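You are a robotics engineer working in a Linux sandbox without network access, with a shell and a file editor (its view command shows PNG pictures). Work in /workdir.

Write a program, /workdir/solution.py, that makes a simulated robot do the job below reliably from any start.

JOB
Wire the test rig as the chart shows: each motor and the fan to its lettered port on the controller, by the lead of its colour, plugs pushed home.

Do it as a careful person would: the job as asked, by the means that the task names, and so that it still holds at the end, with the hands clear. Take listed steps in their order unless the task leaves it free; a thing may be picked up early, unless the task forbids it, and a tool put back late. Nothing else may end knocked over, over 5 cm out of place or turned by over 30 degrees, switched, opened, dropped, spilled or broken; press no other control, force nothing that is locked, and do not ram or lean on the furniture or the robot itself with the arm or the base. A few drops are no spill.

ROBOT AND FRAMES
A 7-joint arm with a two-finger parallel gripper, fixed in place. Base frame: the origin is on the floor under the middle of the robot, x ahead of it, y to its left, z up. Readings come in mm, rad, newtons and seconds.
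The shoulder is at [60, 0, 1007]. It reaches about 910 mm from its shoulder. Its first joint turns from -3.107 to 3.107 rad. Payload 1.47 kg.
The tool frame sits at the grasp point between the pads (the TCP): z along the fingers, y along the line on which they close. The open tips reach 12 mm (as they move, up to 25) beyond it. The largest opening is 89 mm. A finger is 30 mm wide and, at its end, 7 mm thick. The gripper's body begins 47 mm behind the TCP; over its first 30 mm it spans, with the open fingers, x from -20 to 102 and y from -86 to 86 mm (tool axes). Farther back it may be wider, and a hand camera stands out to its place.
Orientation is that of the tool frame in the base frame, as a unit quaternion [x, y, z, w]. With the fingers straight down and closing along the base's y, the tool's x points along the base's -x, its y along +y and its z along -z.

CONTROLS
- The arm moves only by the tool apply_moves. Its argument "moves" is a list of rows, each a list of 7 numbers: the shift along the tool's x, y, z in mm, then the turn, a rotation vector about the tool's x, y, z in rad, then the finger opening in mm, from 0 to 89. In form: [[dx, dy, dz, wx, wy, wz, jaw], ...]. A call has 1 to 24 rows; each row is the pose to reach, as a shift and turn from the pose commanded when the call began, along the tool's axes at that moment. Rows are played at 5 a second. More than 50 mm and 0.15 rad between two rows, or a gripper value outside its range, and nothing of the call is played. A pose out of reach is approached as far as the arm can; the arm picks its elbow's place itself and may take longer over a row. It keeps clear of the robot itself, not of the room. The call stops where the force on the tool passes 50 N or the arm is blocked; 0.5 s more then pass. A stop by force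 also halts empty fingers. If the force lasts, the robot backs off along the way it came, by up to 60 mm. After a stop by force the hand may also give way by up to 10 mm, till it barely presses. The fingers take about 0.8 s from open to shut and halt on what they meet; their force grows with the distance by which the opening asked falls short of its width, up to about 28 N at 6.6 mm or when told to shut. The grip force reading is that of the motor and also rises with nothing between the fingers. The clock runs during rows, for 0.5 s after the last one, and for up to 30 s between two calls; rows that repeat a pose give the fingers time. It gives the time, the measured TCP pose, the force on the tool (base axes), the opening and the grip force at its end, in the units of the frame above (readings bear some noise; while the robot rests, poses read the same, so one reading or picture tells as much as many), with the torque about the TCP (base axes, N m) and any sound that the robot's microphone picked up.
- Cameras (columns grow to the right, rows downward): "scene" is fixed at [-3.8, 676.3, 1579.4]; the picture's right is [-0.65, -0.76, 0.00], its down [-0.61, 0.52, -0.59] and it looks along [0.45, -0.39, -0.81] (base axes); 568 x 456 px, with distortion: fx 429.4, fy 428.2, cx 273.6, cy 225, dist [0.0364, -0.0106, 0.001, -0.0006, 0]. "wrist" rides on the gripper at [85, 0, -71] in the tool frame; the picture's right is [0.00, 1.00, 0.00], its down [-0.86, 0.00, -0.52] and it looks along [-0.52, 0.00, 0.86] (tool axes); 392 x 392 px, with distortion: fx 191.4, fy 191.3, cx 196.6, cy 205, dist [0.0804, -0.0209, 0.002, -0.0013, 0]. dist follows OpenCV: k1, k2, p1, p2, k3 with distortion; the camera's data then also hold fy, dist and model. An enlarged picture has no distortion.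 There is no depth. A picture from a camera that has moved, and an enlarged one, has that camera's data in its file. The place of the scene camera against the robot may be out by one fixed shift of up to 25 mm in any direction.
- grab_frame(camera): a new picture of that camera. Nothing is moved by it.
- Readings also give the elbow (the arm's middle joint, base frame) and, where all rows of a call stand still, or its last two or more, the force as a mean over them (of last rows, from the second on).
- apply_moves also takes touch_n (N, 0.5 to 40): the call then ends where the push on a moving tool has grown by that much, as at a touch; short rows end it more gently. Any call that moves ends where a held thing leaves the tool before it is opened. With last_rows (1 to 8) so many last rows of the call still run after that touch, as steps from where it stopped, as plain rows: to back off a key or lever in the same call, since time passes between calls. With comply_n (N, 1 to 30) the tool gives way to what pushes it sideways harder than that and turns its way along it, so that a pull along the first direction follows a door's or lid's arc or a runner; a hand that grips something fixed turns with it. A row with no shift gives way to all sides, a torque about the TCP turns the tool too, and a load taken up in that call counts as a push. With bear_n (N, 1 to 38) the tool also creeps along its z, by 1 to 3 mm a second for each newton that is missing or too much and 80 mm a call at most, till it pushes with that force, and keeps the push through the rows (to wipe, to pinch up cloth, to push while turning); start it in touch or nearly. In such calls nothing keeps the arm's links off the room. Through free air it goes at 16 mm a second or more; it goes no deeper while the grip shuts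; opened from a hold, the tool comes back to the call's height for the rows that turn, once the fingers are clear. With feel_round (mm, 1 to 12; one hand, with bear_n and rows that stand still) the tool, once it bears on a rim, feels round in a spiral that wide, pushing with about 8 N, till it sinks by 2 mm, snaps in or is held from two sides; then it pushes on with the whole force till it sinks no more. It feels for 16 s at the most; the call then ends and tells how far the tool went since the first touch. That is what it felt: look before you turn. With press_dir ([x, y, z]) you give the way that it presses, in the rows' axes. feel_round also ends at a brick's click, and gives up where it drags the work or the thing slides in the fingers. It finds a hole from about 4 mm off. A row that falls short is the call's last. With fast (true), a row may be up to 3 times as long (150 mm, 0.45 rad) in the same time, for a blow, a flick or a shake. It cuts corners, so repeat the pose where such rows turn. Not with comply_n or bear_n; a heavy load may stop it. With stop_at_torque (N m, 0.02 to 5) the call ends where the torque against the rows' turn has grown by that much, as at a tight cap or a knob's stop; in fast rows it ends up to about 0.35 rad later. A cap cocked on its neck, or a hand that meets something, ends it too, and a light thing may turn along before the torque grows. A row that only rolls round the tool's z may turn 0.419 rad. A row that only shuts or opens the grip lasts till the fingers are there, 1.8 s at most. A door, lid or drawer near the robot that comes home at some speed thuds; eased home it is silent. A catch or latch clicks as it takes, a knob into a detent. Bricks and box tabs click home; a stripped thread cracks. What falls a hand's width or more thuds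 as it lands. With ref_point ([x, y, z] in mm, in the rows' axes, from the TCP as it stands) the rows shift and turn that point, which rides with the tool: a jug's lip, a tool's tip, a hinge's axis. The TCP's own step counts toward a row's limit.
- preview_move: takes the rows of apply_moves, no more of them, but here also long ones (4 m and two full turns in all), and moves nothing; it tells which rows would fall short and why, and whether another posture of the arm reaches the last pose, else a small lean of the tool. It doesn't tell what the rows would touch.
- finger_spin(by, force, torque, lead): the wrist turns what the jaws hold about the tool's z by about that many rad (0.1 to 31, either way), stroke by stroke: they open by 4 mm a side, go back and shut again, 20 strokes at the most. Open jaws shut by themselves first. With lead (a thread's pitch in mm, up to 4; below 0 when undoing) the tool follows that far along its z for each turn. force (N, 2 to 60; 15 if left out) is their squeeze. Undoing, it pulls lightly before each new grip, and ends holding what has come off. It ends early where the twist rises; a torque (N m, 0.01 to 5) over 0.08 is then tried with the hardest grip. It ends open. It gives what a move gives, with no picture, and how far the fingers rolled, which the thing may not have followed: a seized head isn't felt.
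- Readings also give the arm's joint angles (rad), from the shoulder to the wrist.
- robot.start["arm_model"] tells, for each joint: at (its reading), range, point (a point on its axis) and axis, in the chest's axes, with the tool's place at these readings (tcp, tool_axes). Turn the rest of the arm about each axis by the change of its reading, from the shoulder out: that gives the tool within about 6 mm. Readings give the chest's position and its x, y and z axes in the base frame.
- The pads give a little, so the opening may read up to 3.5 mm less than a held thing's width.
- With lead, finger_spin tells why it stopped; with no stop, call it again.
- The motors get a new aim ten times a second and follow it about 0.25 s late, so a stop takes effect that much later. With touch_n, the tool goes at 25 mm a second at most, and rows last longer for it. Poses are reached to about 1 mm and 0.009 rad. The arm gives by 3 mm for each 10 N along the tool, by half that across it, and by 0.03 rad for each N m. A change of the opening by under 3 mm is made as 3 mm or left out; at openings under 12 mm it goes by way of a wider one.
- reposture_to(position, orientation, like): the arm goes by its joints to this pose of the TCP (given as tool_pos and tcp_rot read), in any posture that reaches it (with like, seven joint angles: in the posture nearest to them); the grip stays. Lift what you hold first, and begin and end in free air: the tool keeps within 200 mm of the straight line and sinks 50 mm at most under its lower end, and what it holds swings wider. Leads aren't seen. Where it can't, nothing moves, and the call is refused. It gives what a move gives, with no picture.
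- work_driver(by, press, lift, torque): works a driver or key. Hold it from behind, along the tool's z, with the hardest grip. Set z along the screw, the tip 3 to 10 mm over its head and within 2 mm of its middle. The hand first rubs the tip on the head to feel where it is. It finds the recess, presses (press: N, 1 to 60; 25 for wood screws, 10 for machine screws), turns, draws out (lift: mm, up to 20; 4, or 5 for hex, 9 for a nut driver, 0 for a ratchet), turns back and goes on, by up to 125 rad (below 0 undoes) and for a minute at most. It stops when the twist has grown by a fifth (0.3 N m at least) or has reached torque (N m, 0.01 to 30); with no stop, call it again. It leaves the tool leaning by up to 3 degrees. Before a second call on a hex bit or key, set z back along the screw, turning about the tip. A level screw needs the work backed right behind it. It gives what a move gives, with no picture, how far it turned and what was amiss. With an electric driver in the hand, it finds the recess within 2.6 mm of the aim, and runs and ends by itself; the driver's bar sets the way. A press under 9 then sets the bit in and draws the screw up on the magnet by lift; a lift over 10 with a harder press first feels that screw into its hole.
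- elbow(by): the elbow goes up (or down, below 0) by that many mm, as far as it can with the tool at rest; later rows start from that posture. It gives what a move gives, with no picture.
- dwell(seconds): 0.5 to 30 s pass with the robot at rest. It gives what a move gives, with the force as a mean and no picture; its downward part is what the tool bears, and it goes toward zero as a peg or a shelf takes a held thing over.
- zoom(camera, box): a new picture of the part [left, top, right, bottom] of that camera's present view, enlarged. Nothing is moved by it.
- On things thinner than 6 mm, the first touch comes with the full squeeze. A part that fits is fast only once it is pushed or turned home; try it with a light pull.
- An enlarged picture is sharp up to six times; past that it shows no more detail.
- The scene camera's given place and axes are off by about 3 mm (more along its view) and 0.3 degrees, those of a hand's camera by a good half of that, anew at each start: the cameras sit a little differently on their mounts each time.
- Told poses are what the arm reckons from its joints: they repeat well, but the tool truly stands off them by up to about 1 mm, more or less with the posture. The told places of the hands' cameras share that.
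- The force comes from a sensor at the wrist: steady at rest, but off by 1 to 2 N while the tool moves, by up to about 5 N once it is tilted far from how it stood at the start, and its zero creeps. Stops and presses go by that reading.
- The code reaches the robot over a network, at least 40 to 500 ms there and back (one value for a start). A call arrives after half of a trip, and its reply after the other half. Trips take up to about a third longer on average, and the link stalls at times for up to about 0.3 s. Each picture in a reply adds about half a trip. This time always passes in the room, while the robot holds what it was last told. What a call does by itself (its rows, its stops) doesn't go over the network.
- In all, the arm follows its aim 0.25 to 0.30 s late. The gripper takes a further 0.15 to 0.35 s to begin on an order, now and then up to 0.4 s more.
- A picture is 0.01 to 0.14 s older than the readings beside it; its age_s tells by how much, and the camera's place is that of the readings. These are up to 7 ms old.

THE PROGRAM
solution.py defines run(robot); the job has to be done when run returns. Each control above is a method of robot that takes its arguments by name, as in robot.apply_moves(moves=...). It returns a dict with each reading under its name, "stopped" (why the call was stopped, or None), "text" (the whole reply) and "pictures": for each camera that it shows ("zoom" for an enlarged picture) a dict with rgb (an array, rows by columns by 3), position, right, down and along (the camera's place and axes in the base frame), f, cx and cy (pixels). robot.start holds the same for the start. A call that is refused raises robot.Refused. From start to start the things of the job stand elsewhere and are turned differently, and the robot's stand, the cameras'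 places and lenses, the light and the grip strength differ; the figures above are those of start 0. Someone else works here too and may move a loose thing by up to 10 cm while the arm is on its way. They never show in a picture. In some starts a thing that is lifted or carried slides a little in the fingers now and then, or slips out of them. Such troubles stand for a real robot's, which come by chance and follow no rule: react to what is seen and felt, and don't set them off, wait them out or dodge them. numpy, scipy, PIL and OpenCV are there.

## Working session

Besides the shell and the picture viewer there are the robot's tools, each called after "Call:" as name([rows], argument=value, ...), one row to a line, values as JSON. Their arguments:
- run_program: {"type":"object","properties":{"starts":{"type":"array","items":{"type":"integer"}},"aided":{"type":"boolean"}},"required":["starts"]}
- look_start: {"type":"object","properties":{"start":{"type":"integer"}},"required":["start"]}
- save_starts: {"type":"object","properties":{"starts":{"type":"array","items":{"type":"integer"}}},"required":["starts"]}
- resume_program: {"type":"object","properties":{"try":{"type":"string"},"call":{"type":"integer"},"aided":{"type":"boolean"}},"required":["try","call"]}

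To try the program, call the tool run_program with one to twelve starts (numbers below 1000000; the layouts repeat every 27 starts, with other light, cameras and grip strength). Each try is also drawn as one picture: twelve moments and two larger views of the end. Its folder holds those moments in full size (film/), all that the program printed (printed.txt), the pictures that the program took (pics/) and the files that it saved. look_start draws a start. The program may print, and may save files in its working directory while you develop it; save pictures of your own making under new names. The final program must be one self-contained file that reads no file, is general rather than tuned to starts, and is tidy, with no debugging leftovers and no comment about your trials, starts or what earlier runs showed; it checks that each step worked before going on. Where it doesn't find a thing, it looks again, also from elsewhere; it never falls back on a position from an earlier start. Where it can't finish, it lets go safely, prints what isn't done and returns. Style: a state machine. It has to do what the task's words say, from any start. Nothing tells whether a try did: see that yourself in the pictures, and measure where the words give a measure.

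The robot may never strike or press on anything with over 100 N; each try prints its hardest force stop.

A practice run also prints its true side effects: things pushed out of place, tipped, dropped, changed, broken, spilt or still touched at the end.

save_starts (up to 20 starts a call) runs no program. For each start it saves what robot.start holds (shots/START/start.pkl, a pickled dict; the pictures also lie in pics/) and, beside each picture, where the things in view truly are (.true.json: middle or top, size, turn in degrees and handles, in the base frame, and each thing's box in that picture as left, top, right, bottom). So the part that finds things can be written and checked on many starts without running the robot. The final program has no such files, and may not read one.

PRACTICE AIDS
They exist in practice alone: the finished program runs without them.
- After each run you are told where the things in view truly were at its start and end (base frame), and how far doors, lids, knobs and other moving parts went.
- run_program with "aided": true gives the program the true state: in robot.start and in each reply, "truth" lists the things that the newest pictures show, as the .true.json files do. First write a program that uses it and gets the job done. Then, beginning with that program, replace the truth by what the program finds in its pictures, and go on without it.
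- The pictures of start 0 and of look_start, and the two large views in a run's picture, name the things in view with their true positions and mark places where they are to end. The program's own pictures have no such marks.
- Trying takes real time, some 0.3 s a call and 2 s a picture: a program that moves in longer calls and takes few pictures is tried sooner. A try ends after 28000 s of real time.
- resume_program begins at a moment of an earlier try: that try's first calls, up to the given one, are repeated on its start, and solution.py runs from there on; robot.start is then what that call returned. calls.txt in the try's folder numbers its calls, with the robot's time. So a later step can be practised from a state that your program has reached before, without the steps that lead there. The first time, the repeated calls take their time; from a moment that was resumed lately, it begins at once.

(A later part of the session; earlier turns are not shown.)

```bash
cd /workdir && cat src/60_job.py
```

```text
# ---------------------------------------------------------------- the job

TILES = [(x - 190, x + 190, y - 135, y + 135)
         for x, y in ((380, -90), (20, -90), (-340, -90), (-340, 180), (20, 180), (380, 180))]
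FACES = ((-315, -150), (-110, 110), (150, 400))
MAX_ROUNDS, MAX_DRAGS, MAX_SETBACKS = 20, 3, 60


@dataclass
class Lead:
    """A lead: its sockets from left to right, its loose plugs as last seen, and where picks and landings were tried."""
    colour: str
    sockets: list
    lean: int = 4
    plugs: list = field(default_factory=list)
    misses: list = field(default_factory=list)
    landings: list = field(default_factory=list)
    rounds: int = 0
    rolls: int = 0
    drags: int = 0
    caught: bool = False

    @property
    def empty(self):
        return [socket for socket in self.sockets if not socket.filled]

    @property
    def length(self):
        return LEAD_LENGTH[self.colour]

    @property
    def parts(self):
        return plug_parts(self.colour, self.sockets[0].square)


class Job:
    """The state machine. Each state is a method that returns the next state."""

    def __init__(self, robot):
        self.robot, self.arm = robot, Arm(robot)
        self.rig = self.plan = None
        self.leads = []
        self.searches = self.setbacks = 0
        self.lead = None        # the lead in work
        self.plug = None        # pose of the plug to pick
        self.held = None        # pose of the plug in the fingers, in tool axes
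        self.socket = None      # where that plug is to go
        self.anchor = None      # where the lead's other end is, if that is known
        self.errand = None      # the state that follows the pick
        self.chart = None       # the chart's foot as it stood, if a lead runs up to it
        self.astray = False     # whether the chart may have been dragged from there

    @property
    def waiting(self):
        return [lead for lead in self.leads if lead.empty and lead.rounds < MAX_ROUNDS]

    def local(self, point):
        return apply(inverse(self.rig), point)

    def heading(self, angle):
        return bearing(self.rig[:3, 0]) + angle

    # ------------------------------------------------------------ states: getting to know the bench

    def find_rig(self):
        """Find the rig in the scene picture, or by looking round, and confirm it from above."""
        arm = self.arm
        self.searches += 1
        if self.searches > 8:
            return self.finish
        if self.searches == 1:
            view = View(self.robot.grab_frame(camera="scene")["pictures"]["scene"])
        else:
            azimuth = (0, 0.8, -0.8, 0.4, -0.4, 1.3, -1.3)[self.searches - 2]
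            arm.swing(make_pose(tool_rotation(azimuth, 0.5), arm.shoulder + 400 * level(azimuth) + 200 * UP))
            view = arm.glance()
        rough, _ = find_rig(view)
        arm.swing(arm.viewpoint(apply(rough, corners((-320, 400, -10, 80, 0, 0))), apply(rough, [40, 20, 500])))
        self.rig, score = find_rig(arm.glance())
        return self.calibrate if score > 0.75 else self.find_rig

    def calibrate(self):
        """Find where the wrist camera truly sits, from the fingers as seen against the bench."""
        arm = self.arm
        for x in (100, 200, 0):
            arm.travel(arm.stance(apply(self.rig, [x, FRONT_LANE, 150]), self.heading(0)), jaw=30.0)
            view = arm.look(apply(arm.pose, corners((0, 16, -27, 27, 5, 30))))
            outline = Outline(view, finger_parts(arm.width))
            fingers, match = outline.refine(outline.search(arm.pose, 5, [np.zeros(3)]), (3, 3, 3, 1e-4, 1e-4, 1e-4))
            if match > 0.45:
                arm.lens_error += apply(inverse(arm.pose), fingers[:3, 3])
                break
        return self.read_rig

    def read_rig(self):
        """Find the sockets, pair them by their letters, and fix the place of each from close by."""
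        arm, views = self.arm, []
        for left, right in FACES:
            points = apply(self.rig, corners((left, right, 0, 0, -5, 80)))
            arm.travel(arm.viewpoint(points, apply(self.rig, [(left + right) / 2, -130, 230 + 10 * self.searches])))
            views.append(arm.look(points))
        self.rig, sockets = read_rig(self.rig, views)
        sockets.sort(key=lambda socket: self.local(socket.place)[0])
        self.go_home()
        for socket in sockets:
            self.sight_socket(socket)
        self.rig = aligned(self.rig, sockets)
        self.leads = [Lead(colour, [socket for socket in sockets if socket.colour == colour]) for colour in CHROMA]
        for lead in self.leads:
            lead.lean = max(map(self.least_lean, lead.sockets))
        self.plan = Plan(self.rig, sockets)
        return self.survey

    def survey(self):
        for tile in TILES:
            self.refresh(tile)
        for lead in self.leads:
            lead.plugs = self.plan.plugs(lead.colour)[:len(lead.empty)]
        return self.choose

    # ------------------------------------------------------------ states: wiring

    def choose(self):
        """Settle which plug is next, where it goes, and whether its lead has to be freed or laid out anew."""
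        if self.astray:
            return self.push_back
        if self.arm.popped or not self.waiting:
            return self.check
        lead = self.lead = min(self.waiting, key=self.rank)
        lead.rounds += 1
        self.locate()
        grasps = [self.grasp_on(plug) for plug in lead.plugs]
        snags = self.plan.snags(lead.colour)
        if len(snags) and lead.caught and lead.drags >= MAX_DRAGS:
            lead.rounds = MAX_ROUNDS
            return self.choose
        if len(snags) and not lead.drags:
            self.chart = self.plan.chart_foot(snags.mean(0))
        options = []
        for index, (plug, grasp) in enumerate(zip(lead.plugs, grasps)):
            if grasp is None:
                continue
            near = self.local(plug[:3, 3])
            if len(lead.empty) == 1:
                seated = next(socket for socket in lead.sockets if socket.filled)
                errand = self.unhook if near[1] > -40 else self.insert
                options.append((grasp.cost, plug, lead.empty[0], seated.place, errand))
            elif len(snags) and lead.drags < MAX_DRAGS:
                way = np.linalg.norm(snags - near, axis=1).min()
                errand = self.tug if lead.caught else self.draw_clear
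                options.append((grasp.cost + way / 15, plug, lead.sockets[0], None, errand))
            elif len(lead.plugs) == 1:
                options.append((grasp.cost, plug, lead.sockets[0], None, self.hoist))
            else:
                anchor, other = lead.plugs[1 - index][:3, 3], grasps[1 - index]
                far = self.local(anchor)
                socket = lead.sockets[int(near[0] > far[0])]
                slack = lead.length - np.sign(near[0] - far[0]) * (self.local(socket.place)[0] - far[0])
                awkward = slack > 0 and (other is None or other.cost > 6)
                if awkward or max(near[1], far[1]) > 0 or slack > 220 or lead.rolls > 1:
                    options.append((grasp.cost + 6, plug, socket, anchor, self.hoist))
                else:
                    options.append((grasp.cost + max(slack - 100, 0) / 30, plug, socket, anchor, self.insert))
        if not options:
            return self.unplug if len(lead.empty) == 1 else self.rake
        _, self.plug, self.socket, self.anchor, self.errand = min(options, key=lambda option: option[0])
        return self.pick

    def pick(self):
        """Come down on the plug, looking again on the way, and take it."""
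        arm, plug = self.arm, self.plug
        grasp = self.grasp_on(plug)
        self.lead.misses.append(plug[:3, 3])
        self.go_home()
        arm.travel(grasp.above(90), jaw=grasp.opening)
        self.plan.fresh[:] = False
        for doubt, height in ((8, 35), (3, 17)):
            plug = self.sight_plug(plug, doubt)
            grasp = plug_grasp(arm, self.plan, plug, self.plan.clutter(self.lead.colour), self.lead.lean)
            if grasp is None:
                raise Setback("there is no room for the fingers")
            rolled = abs(plug[2, 1]) > 0.5
            if rolled and self.lead.rolls > 1 and len(self.lead.empty) == 1:
                return self.unplug
            arm.move(grasp.above(max(height, 30)), grasp.above(height), jaw=grasp.opening)
        depth = 4 if grasp.firm and plug[2, 3] < BENCH_Z + 8 else 1.5
        if arm.move(grasp.above(3), touch=5) or arm.move(shifted(grasp.pose, -depth * UP), step=1, touch=4):
            if arm.pose[2, 3] > grasp.pose[2, 3] + 6:
                raise Setback("the fingers met something")
            arm.shift(0.6 * UP)
        self.close_on(self.sight_plug(plug, 3))
        arm.move(grasp.above(20), grasp.above(60))
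        self.sight_held()
        self.lead.misses.pop()
        self.lead.rolls += rolled
        stubborn = on_side(self.held) and self.lead.rolls > 1 and len(self.lead.empty) == 1
        return self.straighten if stubborn else self.errand

    def draw_clear(self):
        """Draw the lead out from under the edge of a large thing: keep the plug low and set it down in the open."""
        arm, plug = self.arm, self.arm.pose @ self.held
        _, depth, height = self.local(plug[:3, 3])
        self.lead.drags += 1
        for lane, run in itertools.product((105, 120, 135, 150) if depth > 35 else (FRONT_LANE,), (60, 20, -20)):
            shift = run * level(bearing(plug[:3, 0])) + (lane - depth) * self.rig[:3, 1] + (6 - height) * UP
            pose = shifted(arm.pose, shift)
            if arm.reaches(pose, 10) and clearance(self.plan, pose, hand_points(28.0)) > 8:
                arm.move(shifted(pose, 18 * UP), step=15)
                self.set_down(pose)
                self.astray = self.chart is not None
                return self.choose
        return self.hoist

    def tug(self):
        """Free a lead that is caught in the chart's corner: draw it through the gap beside the controller,
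        where the rig holds the chart back."""
        arm, corner = self.arm, self.chart[0]
        side, heading = np.sign(corner[0]), heading_and_lean(arm.pose[:3, :3])[0]
        free = np.linalg.norm(self.local(arm.pose[:3, 3]) - corner)
        way = [(GAP_X, 100, 108), (GAP_X, -45, 108), (GAP_X + 25, -90, 88), (GAP_X + 40 + free, -130, 88)]
        poses = [arm.stance(apply(self.rig, (side * x, y, z)), heading) for x, y, z in way]
        self.lead.drags += 1
        self.astray = True
        if arm.move(arm.raised(arm.pose, 108), *poses, touch=35):
            arm.shift(30 * unit(poses[0][:3, 3] - arm.pose[:3, 3]))
        return self.put_down

    def push_back(self):
        """Return the chart to its place if a lead has dragged it along: push on its face, then on its side."""
        arm, (home, line) = self.arm, self.chart
        self.astray = False
        tile = (home[0] - 210, home[0] + 210, 10, 315)
        points = apply(self.rig, corners((*tile, 0, 0)))
        for _ in range(4):
            arm.travel(arm.viewpoint(points, apply(self.rig, [home[0], -30, 450])), jaw=0.0)
            self.plan.fresh[:] = False
            self.plan.paint(arm.look(points), tile)
            corner, along = self.plan.chart_foot(home) or self.chart
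            back, behind = (np.cross(UP, way) * np.sign(way[0]) for way in (along, line))
            short = (home - corner - 45 * along) @ behind
            if short > 20:
                start, stroke = corner + 45 * along + 25 * back, back * (32 + short / (back @ behind))
            elif (home - corner) @ line > 25:
                start, stroke = corner - 35 * along + 82 * back, line * (28 + (home - corner) @ line)
            else:
                break
            self.lead.caught = True
            stroke = self.rig[:3, :3] @ stroke
            pose = pinch_pose(apply(self.rig, start), self.heading(bearing(back)), 0.55, 0, 0, 0, BENCH_Z + 90)
            arm.travel(shifted(pose, -50 * pose[:3, 2]))
            if not arm.move(pose, touch=4):
                arm.shift(stroke, touch=12)
            arm.shift(-15 * unit(stroke) - 80 * pose[:3, 2])
        self.plan.fresh[:] = False
        return self.choose

    def unhook(self):
        """Carry the plug high and to the front, in case its lead lies over a device."""
        arm = self.arm
        place = apply(self.rig, [self.local(self.socket.place)[0], FRONT_LANE - 20, 220])
        arm.travel(arm.stance(place, heading_and_lean(arm.pose[:3, :3])[0]))
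        return self.insert

    def hoist(self):
        """Lift the whole lead clear of the bench and the rig by the held plug."""
        arm = self.arm
        heading = heading_and_lean(arm.pose[:3, :3])[0]
        far = self.local(arm.pose[:3, 3] if self.anchor is None else self.anchor)
        behind = self.anchor is None or max(far[1], self.local(arm.pose[:3, 3])[1]) > -15
        height = self.lead.length + (110 if behind else 60)
        near = np.array([self.local(arm.shoulder)[0], BACK_LANE if far[1] > 35 else FRONT_LANE, height])
        aims = np.linspace([far[0], near[1], height], near, 12)
        top = min((arm.stance(apply(self.rig, aim), heading) for aim in aims[1:]), key=lambda pose: arm.excess(pose, 15))
        start = arm.raised(arm.pose, SAFE_HEIGHT)
        stages = [arm.stance(point, heading) for point in np.linspace(start[:3, 3], top[:3, 3], 6)[1:]]
        arm.move(start, *stages[:3], step=35)
        arm.glide(*stages[3:])
        return self.lay

    def lay(self):
        """Land the hanging plug on a clear spot, flat and with the lead untwisted.

        It comes down so slowly that the bench stops its swing at the lowest point. Pushing it onto the
        bench would kink the lead, so it stays higher if it is not clear how the upper plug is held."""
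        arm, lead = self.arm, self.lead
        spots = [(cost + 2 * sum(np.linalg.norm(spot[:3, 3] - old) < 60 for old in lead.landings), spot, socket, side)
                 for socket, side in zip(lead.sockets, (1, -1)) for cost, spot in self.spots(socket.place, side, 55)]
        _, spot, self.socket, side = min(spots, key=lambda option: option[0])
        lead.landings.append(spot[:3, 3])
        self.anchor = spot[:3, 3]
        arm.glide(arm.raised(self.landing(spot, 18), arm.pose[2, 3] - BENCH_Z))
        try:
            self.sight_held()
            height = 18
        except Setback:
            height = 55
        arm.glide(self.landing(spot, height))
        arm.shift(-26 * UP, step=0.3)
        arm.shift(-70 * (spot[:3, 0] + UP), step=10)
        lead.plugs, lead.rolls = [spot], 0
        return self.pay_out

    def pay_out(self):
        """Lay the lead along the front of the rig, its tail turned so that the slack falls away from the devices."""
        arm, side = self.arm, 1 if self.socket is self.lead.sockets[0] else -1
        end = apply(self.rig, [self.local(self.socket.place)[0] - 20 * side, FRONT_LANE - 20, SAFE_HEIGHT])
< truncated lines 309-455 >
...ay and tell what is not done."""
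        self.arm.rise(SWING_HEIGHT)
        undone = [f"the {lead.colour} lead" for lead in self.leads if not all(socket.home for socket in lead.sockets)]
        if undone or not self.leads:
            print("Not done:", ", ".join(undone) or "the rig was not found")

    # ------------------------------------------------------------ planning

    def rank(self, lead):
        """Stubborn leads last, a begun one first, then those in front, then those whose loop covers least."""
        left, right = (self.local(socket.place)[0] for socket in lead.sockets)
        others = [self.local(plug[:3, 3]) for other in self.leads if other is not lead and other.empty
                  for plug in other.plugs]
        covered = sum(left - 35 < x < right + 35 and y < 0 for x, y, _ in others)
        depth = max((self.local(plug[:3, 3])[1] for plug in lead.plugs), default=0)
        return lead.rounds // 8, len(lead.empty), depth > 0, covered * (depth <= 0), lead.length

    def least_lean(self, socket):
        """The least pitch of the fingers, in degrees, at which the arm reaches a plug in the socket."""
        centre = socket.place - 12 * self.rig[:3, 1]
        for lean in (4, 8, 12):
            pose = pinch_pose(centre, self.heading(np.pi / 2), np.radians(lean), 0, 26, 7.5, centre[2] - 6)
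            if self.arm.reaches(pose, 20):
                return lean
        return 16

    def grasp_on(self, plug):
        """The best grasp on a plug of the lead in work; it counts as worse for each miss there."""
        grasp = plug_grasp(self.arm, self.plan, plug, self.plan.clutter(self.lead.colour), self.lead.lean)
        misses = sum(np.linalg.norm(miss - plug[:3, 3]) < 20 for miss in self.lead.misses)
        if grasp is None or misses > 2:
            return None
        grasp.cost += 4 * misses
        return grasp

    def spots(self, anchor, side, space, near=None):
        """Places in front of the rig for a plug whose lead comes from the anchor, as (cost, pose), the best first.

        They have this much space round them, and lie near the given point or leave the lead a little slack."""
        places = np.array(list(itertools.product(range(-440, 431, 10), range(-130, -69, 10), [6])))
        slack = self.lead.length - side * (places[:, 0] - self.local(anchor)[0])
        if near is None:
            costs = np.maximum((slack - 110) / 60, (110 - slack) / 8)
        else:
            costs = abs(places[:, 0] - self.local(near)[0]) / 60 + np.maximum(50 - slack, 0) / 8
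            costs[abs(places[:, 0] - self.local(anchor)[0]) > self.lead.length - 25] = np.inf
        room = self.plan.sample(self.plan.room(self.lead.colour), places)
        costs += abs(places[:, 1] - FRONT_LANE) / 20 + np.maximum(space - room, 0) * 9 / space
        heading = self.heading(0 if side > 0 else np.pi)
        spots = [(costs[index], make_pose(turn(UP * heading), apply(self.rig, places[index])))
                 for index in np.argsort(costs) if costs[index] < np.inf]
        return [(cost, spot) for cost, spot in spots
                if self.arm.reaches(make_pose(tool_rotation(heading, 0.12), spot[:3, 3] + 22 * UP), 15)]

    def landing(self, spot, height):
        """Tool pose at which the far plug hangs this high over the spot, turned so that it will fall flat."""
        arm, options = self.arm, []
        for heading in np.radians(np.arange(0, 360, 10)):
            pose = arm.pose
            for _ in range(3):
                reach, facing = hanging(pose[:3, :3] @ self.held[:3, :3], self.lead.length)
                pose = arm.stance(apply(spot, [14, 0, height]) - reach - pose[:3, :3] @ self.held[:3, 3], heading)
            flat = facing @ spot[:3, 0]
            flat = abs(flat) if on_side(self.held) else -flat * np.sign(self.held[2, 2])
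            options.append((arm.excess(pose, 10) - flat, pose))
        return min(options, key=lambda option: option[0])[1]

    def flexing(self, side):
        """Tool poses that hold the lead nearly taut toward one side, bent either way behind the plug, and that way."""
        plug, way = self.arm.pose @ self.held, self.rig[:3, :3] @ unit([side, -0.2, 0])
        boot = self.anchor + self.rig[:3, :3] @ [0, -33, 20] + way * (self.lead.length - 70)
        spins = (turn(UP * (bearing(way) + bend - bearing(plug[:3, 0]))) @ plug[:3, :3] for bend in (0.7, -0.7))
        return [make_pose(spin, boot + 20 * spin[:, 0]) @ inverse(self.held) for spin in spins], way

    def resting_place(self):
        """Tool pose that sets the held plug on the bench.

        A plug that is held by its faces is tipped over, each time the other way."""
        arm, lead, hand = self.arm, self.lead, hand_points(28.0)
        side, here = -1 if self.socket is lead.sockets[0] else 1, arm.pose[:3, 3]
        spots = self.spots(here if self.anchor is None else self.anchor, side, 30, here + 40 * side * self.rig[:3, 0])
        tip = -0.82 * side * (-1) ** lead.rolls
        for roll, (_, spot) in itertools.product((tip, -tip, 0) if on_side(self.held) else (0,), spots):
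            poses = (spot @ make_pose(turn([angle, 0, 0])) @ inverse(self.held) for angle in np.arange(4) * np.pi / 2)
            upright = inverse(spot) @ min(poses, key=lambda candidate: candidate[2, 2])
            pose = spot @ make_pose(turn([roll, 0, 0]), 3 * on_side(self.held) * UP) @ upright
            pose = shifted(pose, UP * max(0, BENCH_Z + 1 - apply(pose, hand)[:, 2].min()))
            if arm.reaches(pose, 10) and clearance(self.plan, pose, hand) > 8:
                return pose
        raise Setback("there is no place to put the plug")

    def entry(self, gap):
        """Tool pose that holds the plug in line with its socket, gap mm short of home."""
        plug = make_pose(turn(UP * self.heading(np.pi / 2)), self.socket.place - (12 + gap) * self.rig[:3, 1])
        poses = [plug @ make_pose(turn([angle, 0, 0])) @ inverse(self.held) for angle in (0, np.pi)]
        return min(poses, key=lambda pose: pose[2, 2])

    def insertable(self):
        """Whether the plug sits well enough in the fingers, and the hand has room to push it home."""
        pose = self.entry(0)
        hand = self.local(apply(pose, hand_points(26.0))) - self.local(self.socket.place) * (0, 1, 0)
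        return (self.held[2, 3] < 27 and abs(self.held[2, 1]) < 0.14 and pose[2, 2] < -0.9 and self.arm.reaches(pose, 8)
                and box_distance(hand, self.plan.fixtures()).min() > 1)

    # ------------------------------------------------------------ looking

    def go_home(self):
        """Bring the empty hand over the front of the bench, with the elbow up."""
        place = apply(self.rig, [self.local(self.arm.shoulder)[0], FRONT_LANE + 30, SWING_HEIGHT])
        self.arm.swing(self.arm.stance(place, self.heading(np.pi / 2)))

    def refresh(self, tile):
        """Paint a tile of the plan anew, unless nothing was touched since it was last seen."""
        if self.plan.fresh[self.plan.cells(tile)].mean() < 0.9:
            points = apply(self.rig, corners((*tile, 0, 0)))
            self.arm.swing(self.arm.viewpoint(points, apply(self.rig, [np.mean(tile[:2]), 0.6 * np.mean(tile[2:]), 400])))
            self.plan.paint(self.arm.look(points), tile)

    def locate(self):
        """Find the loose plugs of the lead in work, looking first where they were last."""
        lead = self.lead
        places = np.array([self.local(plug[:3, 3]) for plug in lead.plugs] or [np.zeros(3)])
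        if len(lead.empty) == 2:
            for tile in TILES if places[:, 1].max() > 35 else TILES[:3]:
                self.refresh(tile)
        for tile in sorted(TILES, key=lambda tile: box_distance(places, [(*tile, -999, 999)]).min()):
            if len(self.plan.plugs(lead.colour)) < len(lead.empty):
                self.refresh(tile)
        lead.plugs = self.plan.plugs(lead.colour)[:len(lead.empty)]

    def sight_plug(self, plug, doubt):
        """Look closely at a loose plug within doubt mm of this pose; it may lie on its side or on other leads."""
        lifts = (0, 8, 18) if doubt > 5 else (0,)
        extent = apply(plug, corners((-18 - doubt, 22 + doubt, -9 - doubt, 9 + doubt, 0, 0)))
        view = self.arm.look(np.vstack([extent, extent + lifts[-1] * UP]))
        mask = view.outline_boxes(self.rig, np.add(self.plan.fixtures(), (-1, 1, -1, 1, 0, 1)))
        body = view.outline(apply(plug, self.lead.parts[0].vertices))
        if np.sum(body & mask) > 0.5 * np.sum(body):
            return plug
        guesses = []
        for rolls, handicap in (((0, 90), 0), ((30, -30, 60, -60), 0.1)):
            for lift, roll in itertools.product(lifts[:2 if handicap else 3], np.radians(rolls)):
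                guess = plug @ make_pose(turn([roll, 0, 0]))
                guesses.append((shifted(guess, UP * (lift + half_height(guess) - half_height(plug))), handicap + lift / 200))
        pose = Outline(view, self.lead.parts, mask=mask).find_plug(
            guesses, doubt, ((2, 15), (1, 21), (0, 12)), (2, 2, 2, 0.1, 0.1, 0.1))
        if pose is None:
            raise Setback("the plug is not where it was")
        return pose

    def sight_held(self):
        """Look at the plug between the fingers and note how it sits there; it may have slid or pivoted."""
        arm = self.arm
        view = arm.look(apply(arm.pose @ self.held, corners((-17, 24, -10, 10, 0, 0))))
        across = 2 if on_side(self.held) else 1
        front, flank = apply(inverse(self.held), [16, 0, TIP])[0] + 1, (4.5 if across == 2 else 7.5)
        pads = [np.r_[-40, front, np.roll([*span, -20, 20], 2 * across - 2)] for span in ((-20, -flank), (flank, 20))]
        pivots = np.radians((0, -12, 12, -24, 24, -38, 38, -52, 52) if self.held[0, 0] > 0 else (0,))
        guesses = [(arm.pose @ self.held @ make_pose(turn(pivot * np.eye(3)[across])), 0.05 * bool(pivot) + abs(pivot) / 12)
                   for pivot in pivots]
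        pose = Outline(view, self.lead.parts, pads).find_plug(
            guesses, 8, ((across, 6), (0, 12), (3 - across, 3)), (1, 1, 1, 0.1, 0.1, 0.05))
        if pose is None:
            raise Setback("the plug does not show between the fingers")
        self.held = inverse(arm.pose) @ pose

    def face(self, socket, side):
        """Look down at a socket from the front, side mm to its right; more steeply if it is near the robot."""
        arm = self.arm
        for pitch, back, height in ((22, 80, 150), (17, 70, 160), (14, 70, 180), (12, 70, 210)):
            rotation = tool_rotation(self.heading(np.pi / 2), np.radians(pitch))
            eye = socket.place + self.rig[:3, :3] @ [side, -back, height]
            pose = make_pose(rotation, eye - rotation @ arm.mount[:3, 3])
            if arm.reaches(pose, 20):
                break
        near = abs(self.local(arm.pose[:3, 3]) - self.local(pose[:3, 3]))[1:].max() < 15
        (arm.move if near else arm.travel)(pose)
        return arm.look(socket.place + corners((-20, 20, -34, 12, 0, 0)) @ self.rig[:3, :3].T)

    def sight_socket(self, socket):
        """Fix the socket's place by two looks."""
        lines = [(UP[None] / 0.6, [(BENCH_Z + SOCKET_HEIGHT) / 0.6])]
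        for side in (-30, 30):
            view = self.face(socket, side)
            spot, score = match_socket(view, self.rig, socket, (6, 9))
            if score < 0.55:
                raise Setback("the socket does not show")
            across = linalg.null_space(unit(spot - view.origin)[None]).T / 0.2
            lines.append((across, across @ spot))
        socket.place = np.linalg.lstsq(*map(np.concatenate, zip(*lines)), rcond=None)[0]

    def sight_seated(self, socket):
        """Pose of the plug in a socket, or None."""
        guess = make_pose(turn(UP * self.heading(np.pi / 2)), socket.place - 14.5 * self.rig[:3, 1])
        for side in (0, 30, -30):
            outline = Outline(self.face(socket, side), self.lead.parts[:1], [(-22, -12, -4, 4, -4, 4)])
            pose = outline.find_plug([(guess, 0)], 4, ((2, 6),), (1, 0.7, 0.7, 0.02, 0.02, 0.03))
            if pose is not None:
                return pose
        return None

    def confirm(self, socket):
        """Note whether the socket holds its plug and whether that is home; gives the state that follows."""
        socket.filled = True
        plug = self.sight_seated(socket)
        socket.filled = plug is not None
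        socket.home = socket.filled and (socket.place - plug[:3, 3]) @ self.rig[:3, 1] < 14.2
        if socket.filled and not socket.home:
            self.lead.rounds += 1
            return self.unplug
        return self.choose

    # ------------------------------------------------------------ feeling

    def close_on(self, plug):
        """Shut the fingers on the plug, and on nothing else."""
        arm = self.arm
        arm.move(jaw=0.0)
        held = inverse(arm.pose) @ plug
        if not (8 if on_side(held) else 14) < arm.width < abs(held[1, 1:3]) @ (18, 12) + 2.5:
            raise Setback("the fingers did not close on the plug alone")
        held[1, 3] = 0
        self.held = held

    def set_down(self, pose):
        """Lower the held plug to the bench at this tool pose, let go of it, and go up."""
        arm = self.arm
        if arm.move(pose, touch=4):
            arm.shift(1.5 * UP)
        arm.move(jaw=28.0)
        self.lead.plugs.append(pose @ self.held)
        self.held = None
        arm.shift(-30 * pose[:3, 2], step=15)
        arm.move(arm.stance(arm.raised(arm.pose, SAFE_HEIGHT)[:3, 3], heading_and_lean(pose[:3, :3])[0]))

    def push(self, aim):
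        """Push the plug in until it snaps, giving way sideways and feeling round once if it meets the rim.

        Backs off and tells so if it does not go in."""
        arm, axes, into = self.arm, self.rig[:3, :3], self.rig[:3, 1]
        arm.move(shifted(self.entry(13), aim * UP), step=15)
        idle, felt = arm.force, False
        arm.shift(9 * into, step=3)
        for steps_left in reversed(range(16)):
            if "snap" in arm.reply["text"]:
                return True
            short = (self.entry(0) - arm.measured)[:3, 3] @ into
            load = (arm.force - idle) @ axes
            blocked = short > 7.6 or (short > 5.8 and load[1] < -12)
            if (blocked and felt) or load[1] < -21 or short < -3 or not steps_left:
                break
            if blocked:
                arm.feel_in(into)
                felt = True
            else:
                arm.shift(2.5 * into + axes @ np.clip(load * (0.2, 0, 0.2), -1, 1))
        arm.move(shifted(arm.measured, (short - 15) * into), step=4)
        return False


def run(robot):
    job = Job(robot)
    state = job.find_rig
    while state:
        try:
            state = state()
        except (Setback, robot.Refused, *MISFITS):
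            job.setbacks += 1
            state = job.let_go if state in (job.recover, job.put_down) else job.recover
```

```bash
cd /workdir && sed -n 305,460p src/60_job.py
```

```text
    def pay_out(self):
        """Lay the lead along the front of the rig, its tail turned so that the slack falls away from the devices."""
        arm, side = self.arm, 1 if self.socket is self.lead.sockets[0] else -1
        end = apply(self.rig, [self.local(self.socket.place)[0] - 20 * side, FRONT_LANE - 20, SAFE_HEIGHT])
        heading = heading_and_lean(arm.pose[:3, :3])[0]
        turned = wrap(self.heading(np.pi / 2 + 0.6 * side) - bearing(tool_rotation(heading) @ self.held[:3, 0]))
        points = np.linspace(arm.pose[:3, 3], end, 5)[1:] + np.outer((20, 30, 20, 0), UP)
        arm.move(*map(arm.stance, points, heading + turned * np.array([0.3, 0.6, 1, 1])), step=25)
        return self.insert

    def insert(self):
        """Line the plug up with its socket and push it home, aiming a little higher or lower after a miss."""
        go = self.arm.travel
        for aim in (0.5, 2.5, -1.5):
            if not self.insertable():
                break
            go(shifted(self.entry(40), 30 * UP))
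            go = self.arm.move
            self.sight_held()
            if self.insertable() and self.push(aim):
                return self.release
        return self.put_down

    def release(self):
        """Let go of the plug in its socket, and see that it is home."""
        arm = self.arm
        arm.move(arm.measured)
        arm.move(jaw=26.0)
        self.held = None
        arm.shift(70 * UP)
        return self.confirm(self.socket)

    def put_down(self):
        """Set the held plug on a clear spot close by, to take it again in a better grip."""
        pose = self.resting_place()
        if on_side(self.held):
            self.lead.misses.append(apply(pose, self.held[:3, 3]))
        self.arm.travel(shifted(pose, 18 * UP))
        self.set_down(pose)
        return self.choose

    def straighten(self):
        """Take out a kink that keeps the plug on its side: flex the lead under a light pull on the seated end."""
        arm, start = self.arm, self.arm.pose
        for side in (-1, 1) if self.socket is self.lead.sockets[0] else (1, -1):
            poses, way = self.flexing(side)
            if all(arm.reaches(shifted(pose, 42 * way), 10) for pose in poses):
                for pose in poses:
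                    arm.move(pose, step=25)
                    arm.shift(42 * way, step=2, touch=4)
                    arm.move(pose)
                arm.move(start, step=25)
                break
        return self.put_down

    def unplug(self):
        """Draw a plug out again, to seat it anew or to fetch a far end that cannot be gripped."""
        arm, lead = self.arm, self.lead
        socket = self.socket = min((socket for socket in lead.sockets if socket.filled), key=lambda socket: socket.home)
        self.go_home()
        plug = self.sight_seated(socket)
        if plug is None:
            socket.filled = socket.home = False
            return self.choose
        grasp = Grasp(pinch_pose(plug[:3, 3], self.heading(np.pi / 2), 0.1, 0, 26, 7.5, plug[2, 3] - 7), 26.0, True, 0)
        arm.move(grasp.above(70), grasp.above(17), jaw=grasp.opening)
        if arm.move(grasp.pose, touch=5):
            raise Setback("the fingers met something")
        self.plan.fresh[:] = False
        self.close_on(plug)
        errand = self.hoist if socket.home else self.insert
        socket.filled = socket.home = False
        ends = [other.place for other in lead.sockets if other.filled] + [other[:3, 3] for other in lead.plugs]
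        self.anchor = ends[0] if ends else None
        popped = arm.popped
        arm.shift(-18 * self.rig[:3, 1], step=3)
        arm.popped = popped
        arm.shift(30 * UP - 22 * self.rig[:3, 1])
        self.sight_held()
        return errand

    def rake(self):
        """Draw the cable toward the open bench with shut fingers, until a plug can be gripped."""
        arm, plan = self.arm, self.plan
        rows, columns = np.nonzero(ndimage.binary_erosion(plan.cable(self.lead.colour))[::3, ::3])
        points = np.column_stack([plan.xs[3 * columns], plan.ys[3 * rows], np.zeros(len(rows))])
        ends = np.array([self.local(plug[:3, 3]) for plug in self.lead.plugs] or [(0, 0, 0)])
        behind = np.linalg.norm(points[:, None] - ends, axis=-1).min(1)
        plan.fresh[:] = False
        for point in points[np.argsort(abs(behind - 55) + 1000 * (behind < 40))][:150]:
            stroke = np.clip((BACK_LANE - 15 if point[1] > 35 else FRONT_LANE) - point[1], -110, 110)
            way = self.rig[:3, 1] * np.sign(stroke)
            for pitch, turned in itertools.product(np.radians((0, 10, 20, 30, 40)), (0, np.pi / 2, -np.pi / 2)):
                pose = pinch_pose(apply(self.rig, point), self.heading(np.pi / 2 + turned), pitch, 0, 0, 0, BENCH_Z)
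                tips = apply(pose, corners((-16, 16, -7, 7, TIP, TIP)))
                offset = apply(self.rig, point) - tips.mean(0)
                pose = shifted(pose, offset * (1, 1, 0) - way * (8 + np.ptp(tips @ way) / 2))
                stages = [shifted(pose, 60 * UP), pose, shifted(pose, way * (abs(stroke) + 8))]
                if abs(stroke) > 25 and all(arm.reaches(stage) and clearance(plan, stage, hand_points(0.0)) > 3
                                            for stage in stages):
                    self.go_home()
                    arm.travel(stages[0], jaw=0.0)
                    arm.move(shifted(pose, 15 * UP))
                    arm.move(shifted(pose, -3 * UP), touch=4)
                    arm.shift(2 * UP)
                    arm.shift(stages[2][:3, 3] - pose[:3, 3], touch=12)
                    arm.shift(30 * UP - 5 * way)
                    self.lead.misses.clear()
                    return self.choose
        self.lead.misses.clear()
        raise Setback("the lead cannot be reached")

    def check(self):
        """Look at every seated plug once more: at the end, and when one was heard to come out."""
        self.go_home()
        for socket in self.plan.sockets:
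            self.lead = next(lead for lead in self.leads if lead.colour == socket.colour)
            if socket.filled and self.lead.rounds < MAX_ROUNDS and self.confirm(socket) == self.unplug:
                return self.unplug
        self.arm.popped = False
        return self.choose if self.waiting else self.finish

    def recover(self):
        """Bring the hand to safety after a setback; a plug that is still held is put down."""
        arm = self.arm
        if self.held is not None and arm.width > 8:
            if abs(self.local(arm.pose[:3, 3])[1] + 25) < 25 and 45 < arm.pose[2, 3] - BENCH_Z < 80:
                arm.shift(-25 * self.rig[:3, 1], step=4)
            return self.put_down
        return self.let_go

    def let_go(self):
        """Lower what the fingers may still hold, open them, and go up."""
        arm = self.arm
        with contextlib.suppress(Setback):
            if self.held is not None and arm.width > 8:
                arm.shift(UP * (BENCH_Z + 28 - arm.pose[2, 3]), touch=4)
        self.held = None
        with contextlib.suppress(Setback):
            arm.move(jaw=max(26.0, arm.jaw))
            arm.shift(-15 * arm.pose[:3, 2])
        arm.rise(SAFE_HEIGHT)
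        if self.setbacks > MAX_SETBACKS:
            return self.finish
        if self.plan is None:
            return self.find_rig
        self.plan.fresh[:] = False
        return self.choose

    def finish(self):
        """Take the hand away and tell what is not done."""
        self.arm.rise(SWING_HEIGHT)
        undone = [f"the {lead.colour} lead" for lead in self.leads if not all(socket.home for socket in lead.sockets)]
        if undone or not self.leads:
            print("Not done:", ", ".join(undone) or "the rig was not found")
```

```bash
cd /workdir && cat src/10_core.py src/20_rig.py
```

```text
"""Wire the test rig: each motor and the fan to its lettered port, by the lead of its colour.

Lengths are in mm, angles in rad, forces in N. A pose is a 4x4 matrix.
Rig axes: x to the right as seen from the front, y into the rig, z up; the origin is on the
bench under the middle of the controller's front.
Plug axes: x toward the nose, y across the wide side, z up; the origin is the body's middle.
"""
import contextlib
import functools
import itertools
from dataclasses import dataclass, field

import cv2
import numpy as np
from scipy import linalg, ndimage, optimize, stats
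from scipy.spatial.transform import Rotation

# Log chroma (red/green, blue/green) of each colour against that of the bench.
CHROMA = {"red": (0.84, 0.21), "green": (-0.9, -0.22), "blue": (-0.55, 0.76),
          "yellow": (0.06, -0.88), "white": (-0.11, 0.25)}
LEAD_LENGTH = {"red": 513, "green": 358, "blue": 358, "yellow": 513, "white": 563}

BENCH_Z = 740.0
SOCKET_HEIGHT = 40.0
PORT_XS = (-80.0, -40.0, 0.0, 40.0, 80.0)
DEVICE_XS = (-275.0, -190.0, 190.0, 275.0, 365.0)
CONTROLLER = (-108, 108, 0, 70, 0, 73)
GAP_X = 134.0
BENCH = (-560, 640, -200, 380)
UP = np.array([0.0, 0.0, 1.0])

TIP = 24.5
WIDE_OPEN = 89.0
SAFE_HEIGHT, SWING_HEIGHT = 130.0, 240.0
FRONT_LANE, BACK_LANE = -100.0, 135.0
WRIST_LENGTH, WRIST_OFFSET = 247.0, 76.0
MIN_STRETCH, MAX_STRETCH, MAX_TWIST = 152.0, 642.0, 2.9


class Setback(Exception):
    """A step did not work; the hand has to be brought to safety before going on."""


# The ways in which a fit can fail on a picture that does not show what it should.
MISFITS = (ArithmeticError, LookupError, ValueError, cv2.error)


# ---------------------------------------------------------------- geometry

def make_pose(rotation=np.eye(3), position=(0, 0, 0)):
    pose = np.eye(4)
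    pose[:3, :3], pose[:3, 3] = rotation, position
    return pose


def turn(vector):
    return Rotation.from_rotvec(vector).as_matrix()


def rotvec(rotation):
    return Rotation.from_matrix(rotation).as_rotvec()


def inverse(pose):
    return make_pose(pose[:3, :3].T, -pose[:3, :3].T @ pose[:3, 3])


def apply(pose, points):
    return np.asarray(points, float) @ pose[:3, :3].T + pose[:3, 3]


def shifted(pose, shift):
    return make_pose(pose[:3, :3], pose[:3, 3] + shift)


def unit(vector):
    vector = np.asarray(vector, float)
    return vector / np.maximum(np.linalg.norm(vector, axis=-1, keepdims=True), 1e-9)


def wrap(angle):
    return (angle + np.pi) % (2 * np.pi) - np.pi


def bearing(vector):
    return float(np.arctan2(vector[1], vector[0]))


def level(angle):
    return np.array([np.cos(angle), np.sin(angle), 0.0])


def corners(box):
    return np.array(list(itertools.product(box[0:2], box[2:4], box[4:6])), float)


def box_distance(points, boxes):
    """Signed distance of each point from the nearest of the boxes (x0, x1, y0, y1, z0, z1)."""
    boxes = np.asarray(boxes, float)
    points = np.asarray(points, float)[..., None, :]
    gap = np.maximum(boxes[:, 0::2] - points, points - boxes[:, 1::2])
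    outside = np.linalg.norm(np.maximum(gap, 0), axis=-1)
    return (outside + np.minimum(gap.max(-1), 0)).min(-1)


def device_boxes(x, fan=False):
    """Base, socket housing and body of a motor or of the fan."""
    boxes = [(x - 29, x + 29, -1, 66, 0, 20), (x - 14, x + 14, 0, 12, 20, 52)]
    if fan:
        return boxes + [(x - 27, x + 27, 12, 48, 20, 80)]
    return boxes + [(x - 21, x + 21, 12, 54, 20, 62), (x - 8, x + 8, 25, 41, 62, 86)]


def rig_boxes():
    boxes = [CONTROLLER, (-130, 130, 24, 46, 0, 5)]
    for x in DEVICE_XS:
        boxes += device_boxes(x, fan=x == DEVICE_XS[-1])
    return boxes


# ---------------------------------------------------------------- pictures

class View:
    """A picture with the camera that took it."""

    def __init__(self, picture):
        self.rgb = np.asarray(picture["rgb"], np.float32)
        axes = np.column_stack([picture[key] for key in ("right", "down", "along")])
        self.pose = make_pose(Rotation.from_matrix(axes).as_matrix(), picture["position"])
        self.focal = np.array([picture["f"], picture.get("fy", picture["f"])], float)
        self.centre = np.array([picture["cx"], picture["cy"]], float)
        dist = picture.get("dist")
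        self.dist = np.zeros(5) if dist is None else np.asarray(dist, float)
        self.shape = self.rgb.shape[:2]
        self.hidden = np.zeros(self.shape, bool)

    @property
    def origin(self):
        return self.pose[:3, 3]

    def project(self, points):
        local = (np.asarray(points, float) - self.origin) @ self.pose[:3, :3]
        flat = local[..., :2] / np.maximum(local[..., 2:], 1.0)
        if self.dist.any():
            k1, k2, p1, p2, k3 = self.dist
            x, y = flat[..., 0], flat[..., 1]
            r2 = np.minimum(x * x + y * y, 2.5)
            gain = 1 + r2 * (k1 + r2 * (k2 + r2 * k3))
            flat = np.stack([x * gain + 2 * p1 * x * y + p2 * (r2 + 2 * x * x),
                             y * gain + p1 * (r2 + 2 * y * y) + 2 * p2 * x * y], -1)
        return flat * self.focal + self.centre

    def inside(self, pixels, margin=0):
        limit = np.array(self.shape[::-1]) - 1 - margin
        return np.all((pixels >= margin) & (pixels <= limit), -1)

    def outline(self, points):
        """Mask of the convex hull of the points."""
        mask = np.zeros(self.shape, np.uint8)
        pixels = np.clip(self.project(points), -4000, 4000)
        cv2.fillConvexPoly(mask, cv2.convexHull(np.round(pixels * 16).astype(np.int32)), 1, shift=4)
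        return mask.astype(bool)

    def outline_boxes(self, pose, boxes):
        return np.any([self.outline(apply(pose, corners(box))) for box in boxes], 0)

    def rectify(self, frame, xs, ys, shadow=False):
        """Colours on the xy plane of a frame (rows follow ys), and where they were in sight."""
        grid = np.stack([*np.meshgrid(xs, ys), np.zeros((len(ys), len(xs)))], -1)
        pixels = self.project(apply(frame, grid)).astype(np.float32)
        colours = cv2.remap(self.rgb, pixels, None, cv2.INTER_LINEAR, borderMode=cv2.BORDER_REPLICATE)
        hidden = cv2.remap((self.hidden | shadow).astype(np.uint8), pixels, None, cv2.INTER_NEAREST)
        return colours, self.inside(pixels) & (hidden == 0)


def log_colour(rgb):
    """Log chroma (red/green, blue/green) and log brightness."""
    logs = np.log(np.asarray(rgb, np.float32) + 8)
    red, green, blue = logs[..., 0], logs[..., 1], logs[..., 2]
    return np.stack([red - green, blue - green, (red + green + blue) / 3], -1)


def bench_colour(rgb):
    """Log colour of the wooden bench: the middle of the brighter tan pixels."""
    logs = log_colour(rgb).reshape(-1, 3)
    tan = logs[(abs(logs[:, 0] - 0.17) < 0.15) & (abs(logs[:, 1] + 0.38) < 0.18)]
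    if len(tan) < 50:
        return np.median(logs, 0)
    return np.median(tan[tan[:, 2] >= np.percentile(tan[:, 2], 40)], 0)


def ramp(value, low, high):
    return np.clip((value - low) / (high - low), 0, 1)


def tint(colour, name):
    """How far log colours, taken against the bench, look like the named one (0 to 1)."""
    if name == "black":
        return ramp(colour[..., 2], -0.55, -0.9) * ramp(np.linalg.norm(colour[..., :2], axis=-1), 0.6, 0.45)
    hue = np.array(CHROMA[name])
    share = colour[..., :2] @ hue / (hue @ hue)
    stray = abs(colour[..., :2] @ [hue[1], -hue[0]]) / (hue @ hue)
    if name == "white":
        return (ramp(share, 0.3, 0.6) * ramp(share, 2.0, 1.6) * ramp(stray, 0.75, 0.5)
                * ramp(colour[..., 2], -0.45, -0.2))
    lowest = 0.55 if name == "blue" else 0.3
    return ramp(share, lowest, lowest + 0.2) * ramp(stray / np.maximum(share, 0.3), 0.55, 0.35)


# ---------------------------------------------------------------- the rig

@dataclass
class Socket:
    """A socket on the controller or on a device; place is the middle of its mouth."""
    place: np.ndarray
    square: bool
    on_controller: bool
    colour: str = ""
    filled: bool = False
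    home: bool = False


def rig_pose(x, y, heading, z=BENCH_Z):
    """Pose of a rig whose sockets are entered along the heading."""
    return make_pose(turn(UP * (heading - np.pi / 2)), (x, y, z))


def face_frame(rig, point):
    """Axes at a point of the rig's front: x to the right, y up."""
    return make_pose(np.column_stack([rig[:3, 0], UP, -rig[:3, 1]]), point)


def find_rig(view):
    """Rough pose of the rig from one picture, and how well it fits (1 at best)."""
    colour = log_colour(cv2.GaussianBlur(view.rgb, (0, 0), 0.7)) - bench_colour(view.rgb)
    dark = ramp(colour[..., 2], -0.1, -0.3) * ramp(colour[..., 1], 0.02, 0.16) * ~view.hidden
    foreign = np.maximum(ramp(colour[..., 1], 0.08, 0.18), ramp(colour[..., 2], -0.55, -0.9)) * ~view.hidden
    devices = rig_boxes()[2:]

    def misfit(guess):
        pose = rig_pose(guess[0], guess[1], guess[2] / 200)
        box = view.outline_boxes(pose, [CONTROLLER])
        rest = view.outline_boxes(pose, devices) & ~box
        rim = view.outline_boxes(pose, [(-320, 406, -14, 84, 0, 60), (-122, 122, -14, 84, 0, 76)])
        rim &= ~(box | rest)
        parts = (dark[box & ~view.hidden], foreign[rest & ~view.hidden], 1 - foreign[rim & ~view.hidden])
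        if min(len(part) for part in parts) < 150:
            return 0.0
        return -np.prod([part.mean() for part in parts]) ** (1 / 3)

    step = 5.0
    xs, ys = np.arange(-500, 1100, step), np.arange(-1000, 1000, step)
    grid = np.stack([*np.meshgrid(xs, ys), np.full((len(ys), len(xs)), BENCH_Z + 62)], -1)
    pixels = view.project(grid).astype(np.float32)
    top_dark, top_foreign = (cv2.remap(layer.astype(np.float32), pixels, None, cv2.INTER_LINEAR)
                             for layer in (dark, foreign))
    offsets = np.stack([*np.meshgrid(*[np.arange(-80, 81) * step] * 2), np.zeros((161, 161))], -1)
    guesses = []
    for heading in np.radians(np.arange(-120, 121, 4)):
        x, y, _ = np.moveaxis(apply(inverse(rig_pose(0, 0, heading, 0)), offsets), -1, 0)
        row = abs(y - 35) < 25
        masks = (row & (abs(x) < 100), row & (abs(x[..., None] - DEVICE_XS).min(-1) < 20),
                 (abs(abs(y - 35) - 100) < 15) & (abs(x - 40) < 330))
        box, rest, rim = (cv2.filter2D(layer, -1, (mask / mask.sum()).astype(np.float32))
                          for layer, mask in zip((top_dark, top_foreign, top_foreign), masks))
        ahead = grid[..., :2] @ level(heading)[:2]
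        score = box * rest * (1 - rim) * ((ahead > 340) & (np.linalg.norm(grid[..., :2], axis=-1) < 850))
        best = np.unravel_index(np.argmax(score), score.shape)
        guesses.append((score[best], xs[best[1]], ys[best[0]], heading * 200))
    fits = []
    for _, *guess in sorted(guesses, reverse=True)[:4]:
        simplex = np.array(guess) + np.vstack([np.zeros(3), np.eye(3) * 15])
        fits.append(optimize.minimize(misfit, guess, method="Nelder-Mead", options={
            "initial_simplex": simplex, "xatol": 0.5, "fatol": 1e-3, "maxfev": 120}))
    fit = min(fits, key=lambda result: result.fun)
    return rig_pose(fit.x[0], fit.x[1], fit.x[2] / 200), -fit.fun


def match_socket(view, rig, socket, search):
    """Where a socket's mouth shows on the plane of the rig's front, and how well it matches."""
    step = 0.2
    half = np.array([4.6, 4.6] if socket.square else [7.5, 3.9])
    frame = face_frame(rig, socket.place)
    model_xs, model_ys = (np.arange(-count, count + 1) * step for count in ((half + 2.5) / step).astype(int))
    xs, ys = (np.arange(-count, count + 1) * step for count in ((half + 2.5 + search) / step).astype(int))
    colours, seen = view.rectify(frame, xs, ys)
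    shade = np.sqrt(colours.mean(-1))
    shade[~seen] = np.median(shade)
    beyond = np.maximum(abs(model_xs) - half[0], abs(model_ys[:, None]) - half[1])
    tones = (0.0, 1.0, 0.25) if socket.on_controller else (0.0, 0.6, 1.0)
    model = np.select([beyond < -0.85, beyond < 0], tones[:2], tones[2]).astype(np.float32)
    scales = np.linalg.norm(view.project(apply(frame, np.eye(3)[:2])) - view.project(socket.place), axis=1)
    blur = 0.7 / scales / step
    model = cv2.GaussianBlur(model, (0, 0), blur[0], sigmaY=blur[1], borderType=cv2.BORDER_REPLICATE)
    scores = cv2.matchTemplate(shade, model, cv2.TM_CCOEFF_NORMED)
    peak = np.array(np.unravel_index(np.argmax(scores), scores.shape))
    weights = np.maximum(scores - scores.max() + 0.05, 0)
    weights[np.linalg.norm(np.indices(scores.shape) - peak[:, None, None], axis=0) > 1.5 / step] = 0
    row, column = (ndimage.center_of_mass(weights) - (np.array(scores.shape) - 1) / 2) * step
    return apply(frame, [column, row, 0]), float(scores.max())


def read_sign(view, rig, socket):
    """Shape of the lettering that names a socket, and the log colour that it is printed on."""
    span, heights = (18, (12, 32)) if socket.on_controller else (16, (-39, -22.5))
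    colours, _ = view.rectify(face_frame(rig, socket.place),
                              np.arange(-span, span, 0.25), np.arange(*heights, 0.25))
    ground = np.median(log_colour(colours).reshape(-1, 3), 0)
    shade = colours.mean(-1)
    ink = shade - np.median(np.hstack([shade[:, :8], shade[:, -8:]]), 1, keepdims=True)
    ink = cv2.GaussianBlur(np.maximum(ink * np.sign(ink.sum()), 0), (0, 0), 1.0)
    ink = ramp(ink / np.percentile(ink, 96), 0.35, 0.65)
    middle = np.array(ndimage.center_of_mass(ink))
    spread = np.sqrt((ink * (np.indices(ink.shape) - middle[:, None, None]) ** 2).sum((1, 2)) / ink.sum())
    samples = np.array(np.meshgrid(*[np.linspace(-2.2, 2.2, 28)] * 2, indexing="ij"))
    shape = ndimage.map_coordinates(ink, middle[:, None, None] + samples * spread[:, None, None], order=1)
    shape = ndimage.gaussian_filter(shape, 1.0)
    return unit((shape - shape.mean()).ravel()), ground


def aligned(rig, sockets):
    """The rig's pose, set right by the places of its sockets."""
    xs, ys, _ = apply(inverse(rig), [socket.place for socket in sockets]).T
    slope, offset = np.polyfit(xs, ys, 1)
    shifts = xs[[socket.on_controller for socket in sockets]] - PORT_XS
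    if abs(ys - slope * xs - offset).max() > 5 or np.ptp(shifts) > 4:
        raise Setback("the sockets are not in a row")
    return rig @ make_pose(turn(UP * np.arctan(slope)), (shifts.mean(), offset + slope * shifts.mean(), 0))


def read_rig(rig, views):
    """The rig's true pose and its sockets, each with the colour of the lead that belongs in it."""
    sockets, sources = [], []
    for x in DEVICE_XS + PORT_XS:
        place = apply(rig, [x, 0, SOCKET_HEIGHT])
        view = min(views, key=lambda candidate: abs((candidate.origin - place) @ rig[:3, 0]))
        kinds = [Socket(place, square, x in PORT_XS) for square in (False, True)]
        (spot, score), socket = max(((match_socket(view, rig, kind, (12, 16)), kind) for kind in kinds),
                                    key=lambda pair: pair[0][1])
        if score < 0.55:
            raise Setback("a socket was not seen")
        ray = spot - view.origin
        socket.place = spot + ray * (BENCH_Z + SOCKET_HEIGHT - spot[2]) / ray[2]
        sockets.append(socket)
        sources.append(view)
    rig = aligned(rig, sockets)
    shapes, grounds = map(np.array, zip(*(read_sign(view, rig, socket) for view, socket in zip(sources, sockets))))
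    likeness = shapes[:5] @ shapes[5:].T
    pairings = sorted((likeness[range(5), ports].sum(), ports) for ports in itertools.permutations(range(5))
                      if all(device.square == sockets[5 + port].square for device, port in zip(sockets, ports)))
    if len(pairings) < 2 or pairings[-1][0] - pairings[-2][0] < 0.25:
        raise Setback("the lettering was not read")
    hues = grounds[:5, :2] - [bench_colour(view.rgb)[:2] for view in sources[:5]]
    colours = optimize.linear_sum_assignment(((hues[:, None] - list(CHROMA.values())) ** 2).sum(-1))[1]
    for device, port, colour in zip(sockets, pairings[-1][1], colours):
        device.colour = sockets[5 + port].colour = list(CHROMA)[colour]
    return rig, sockets
```

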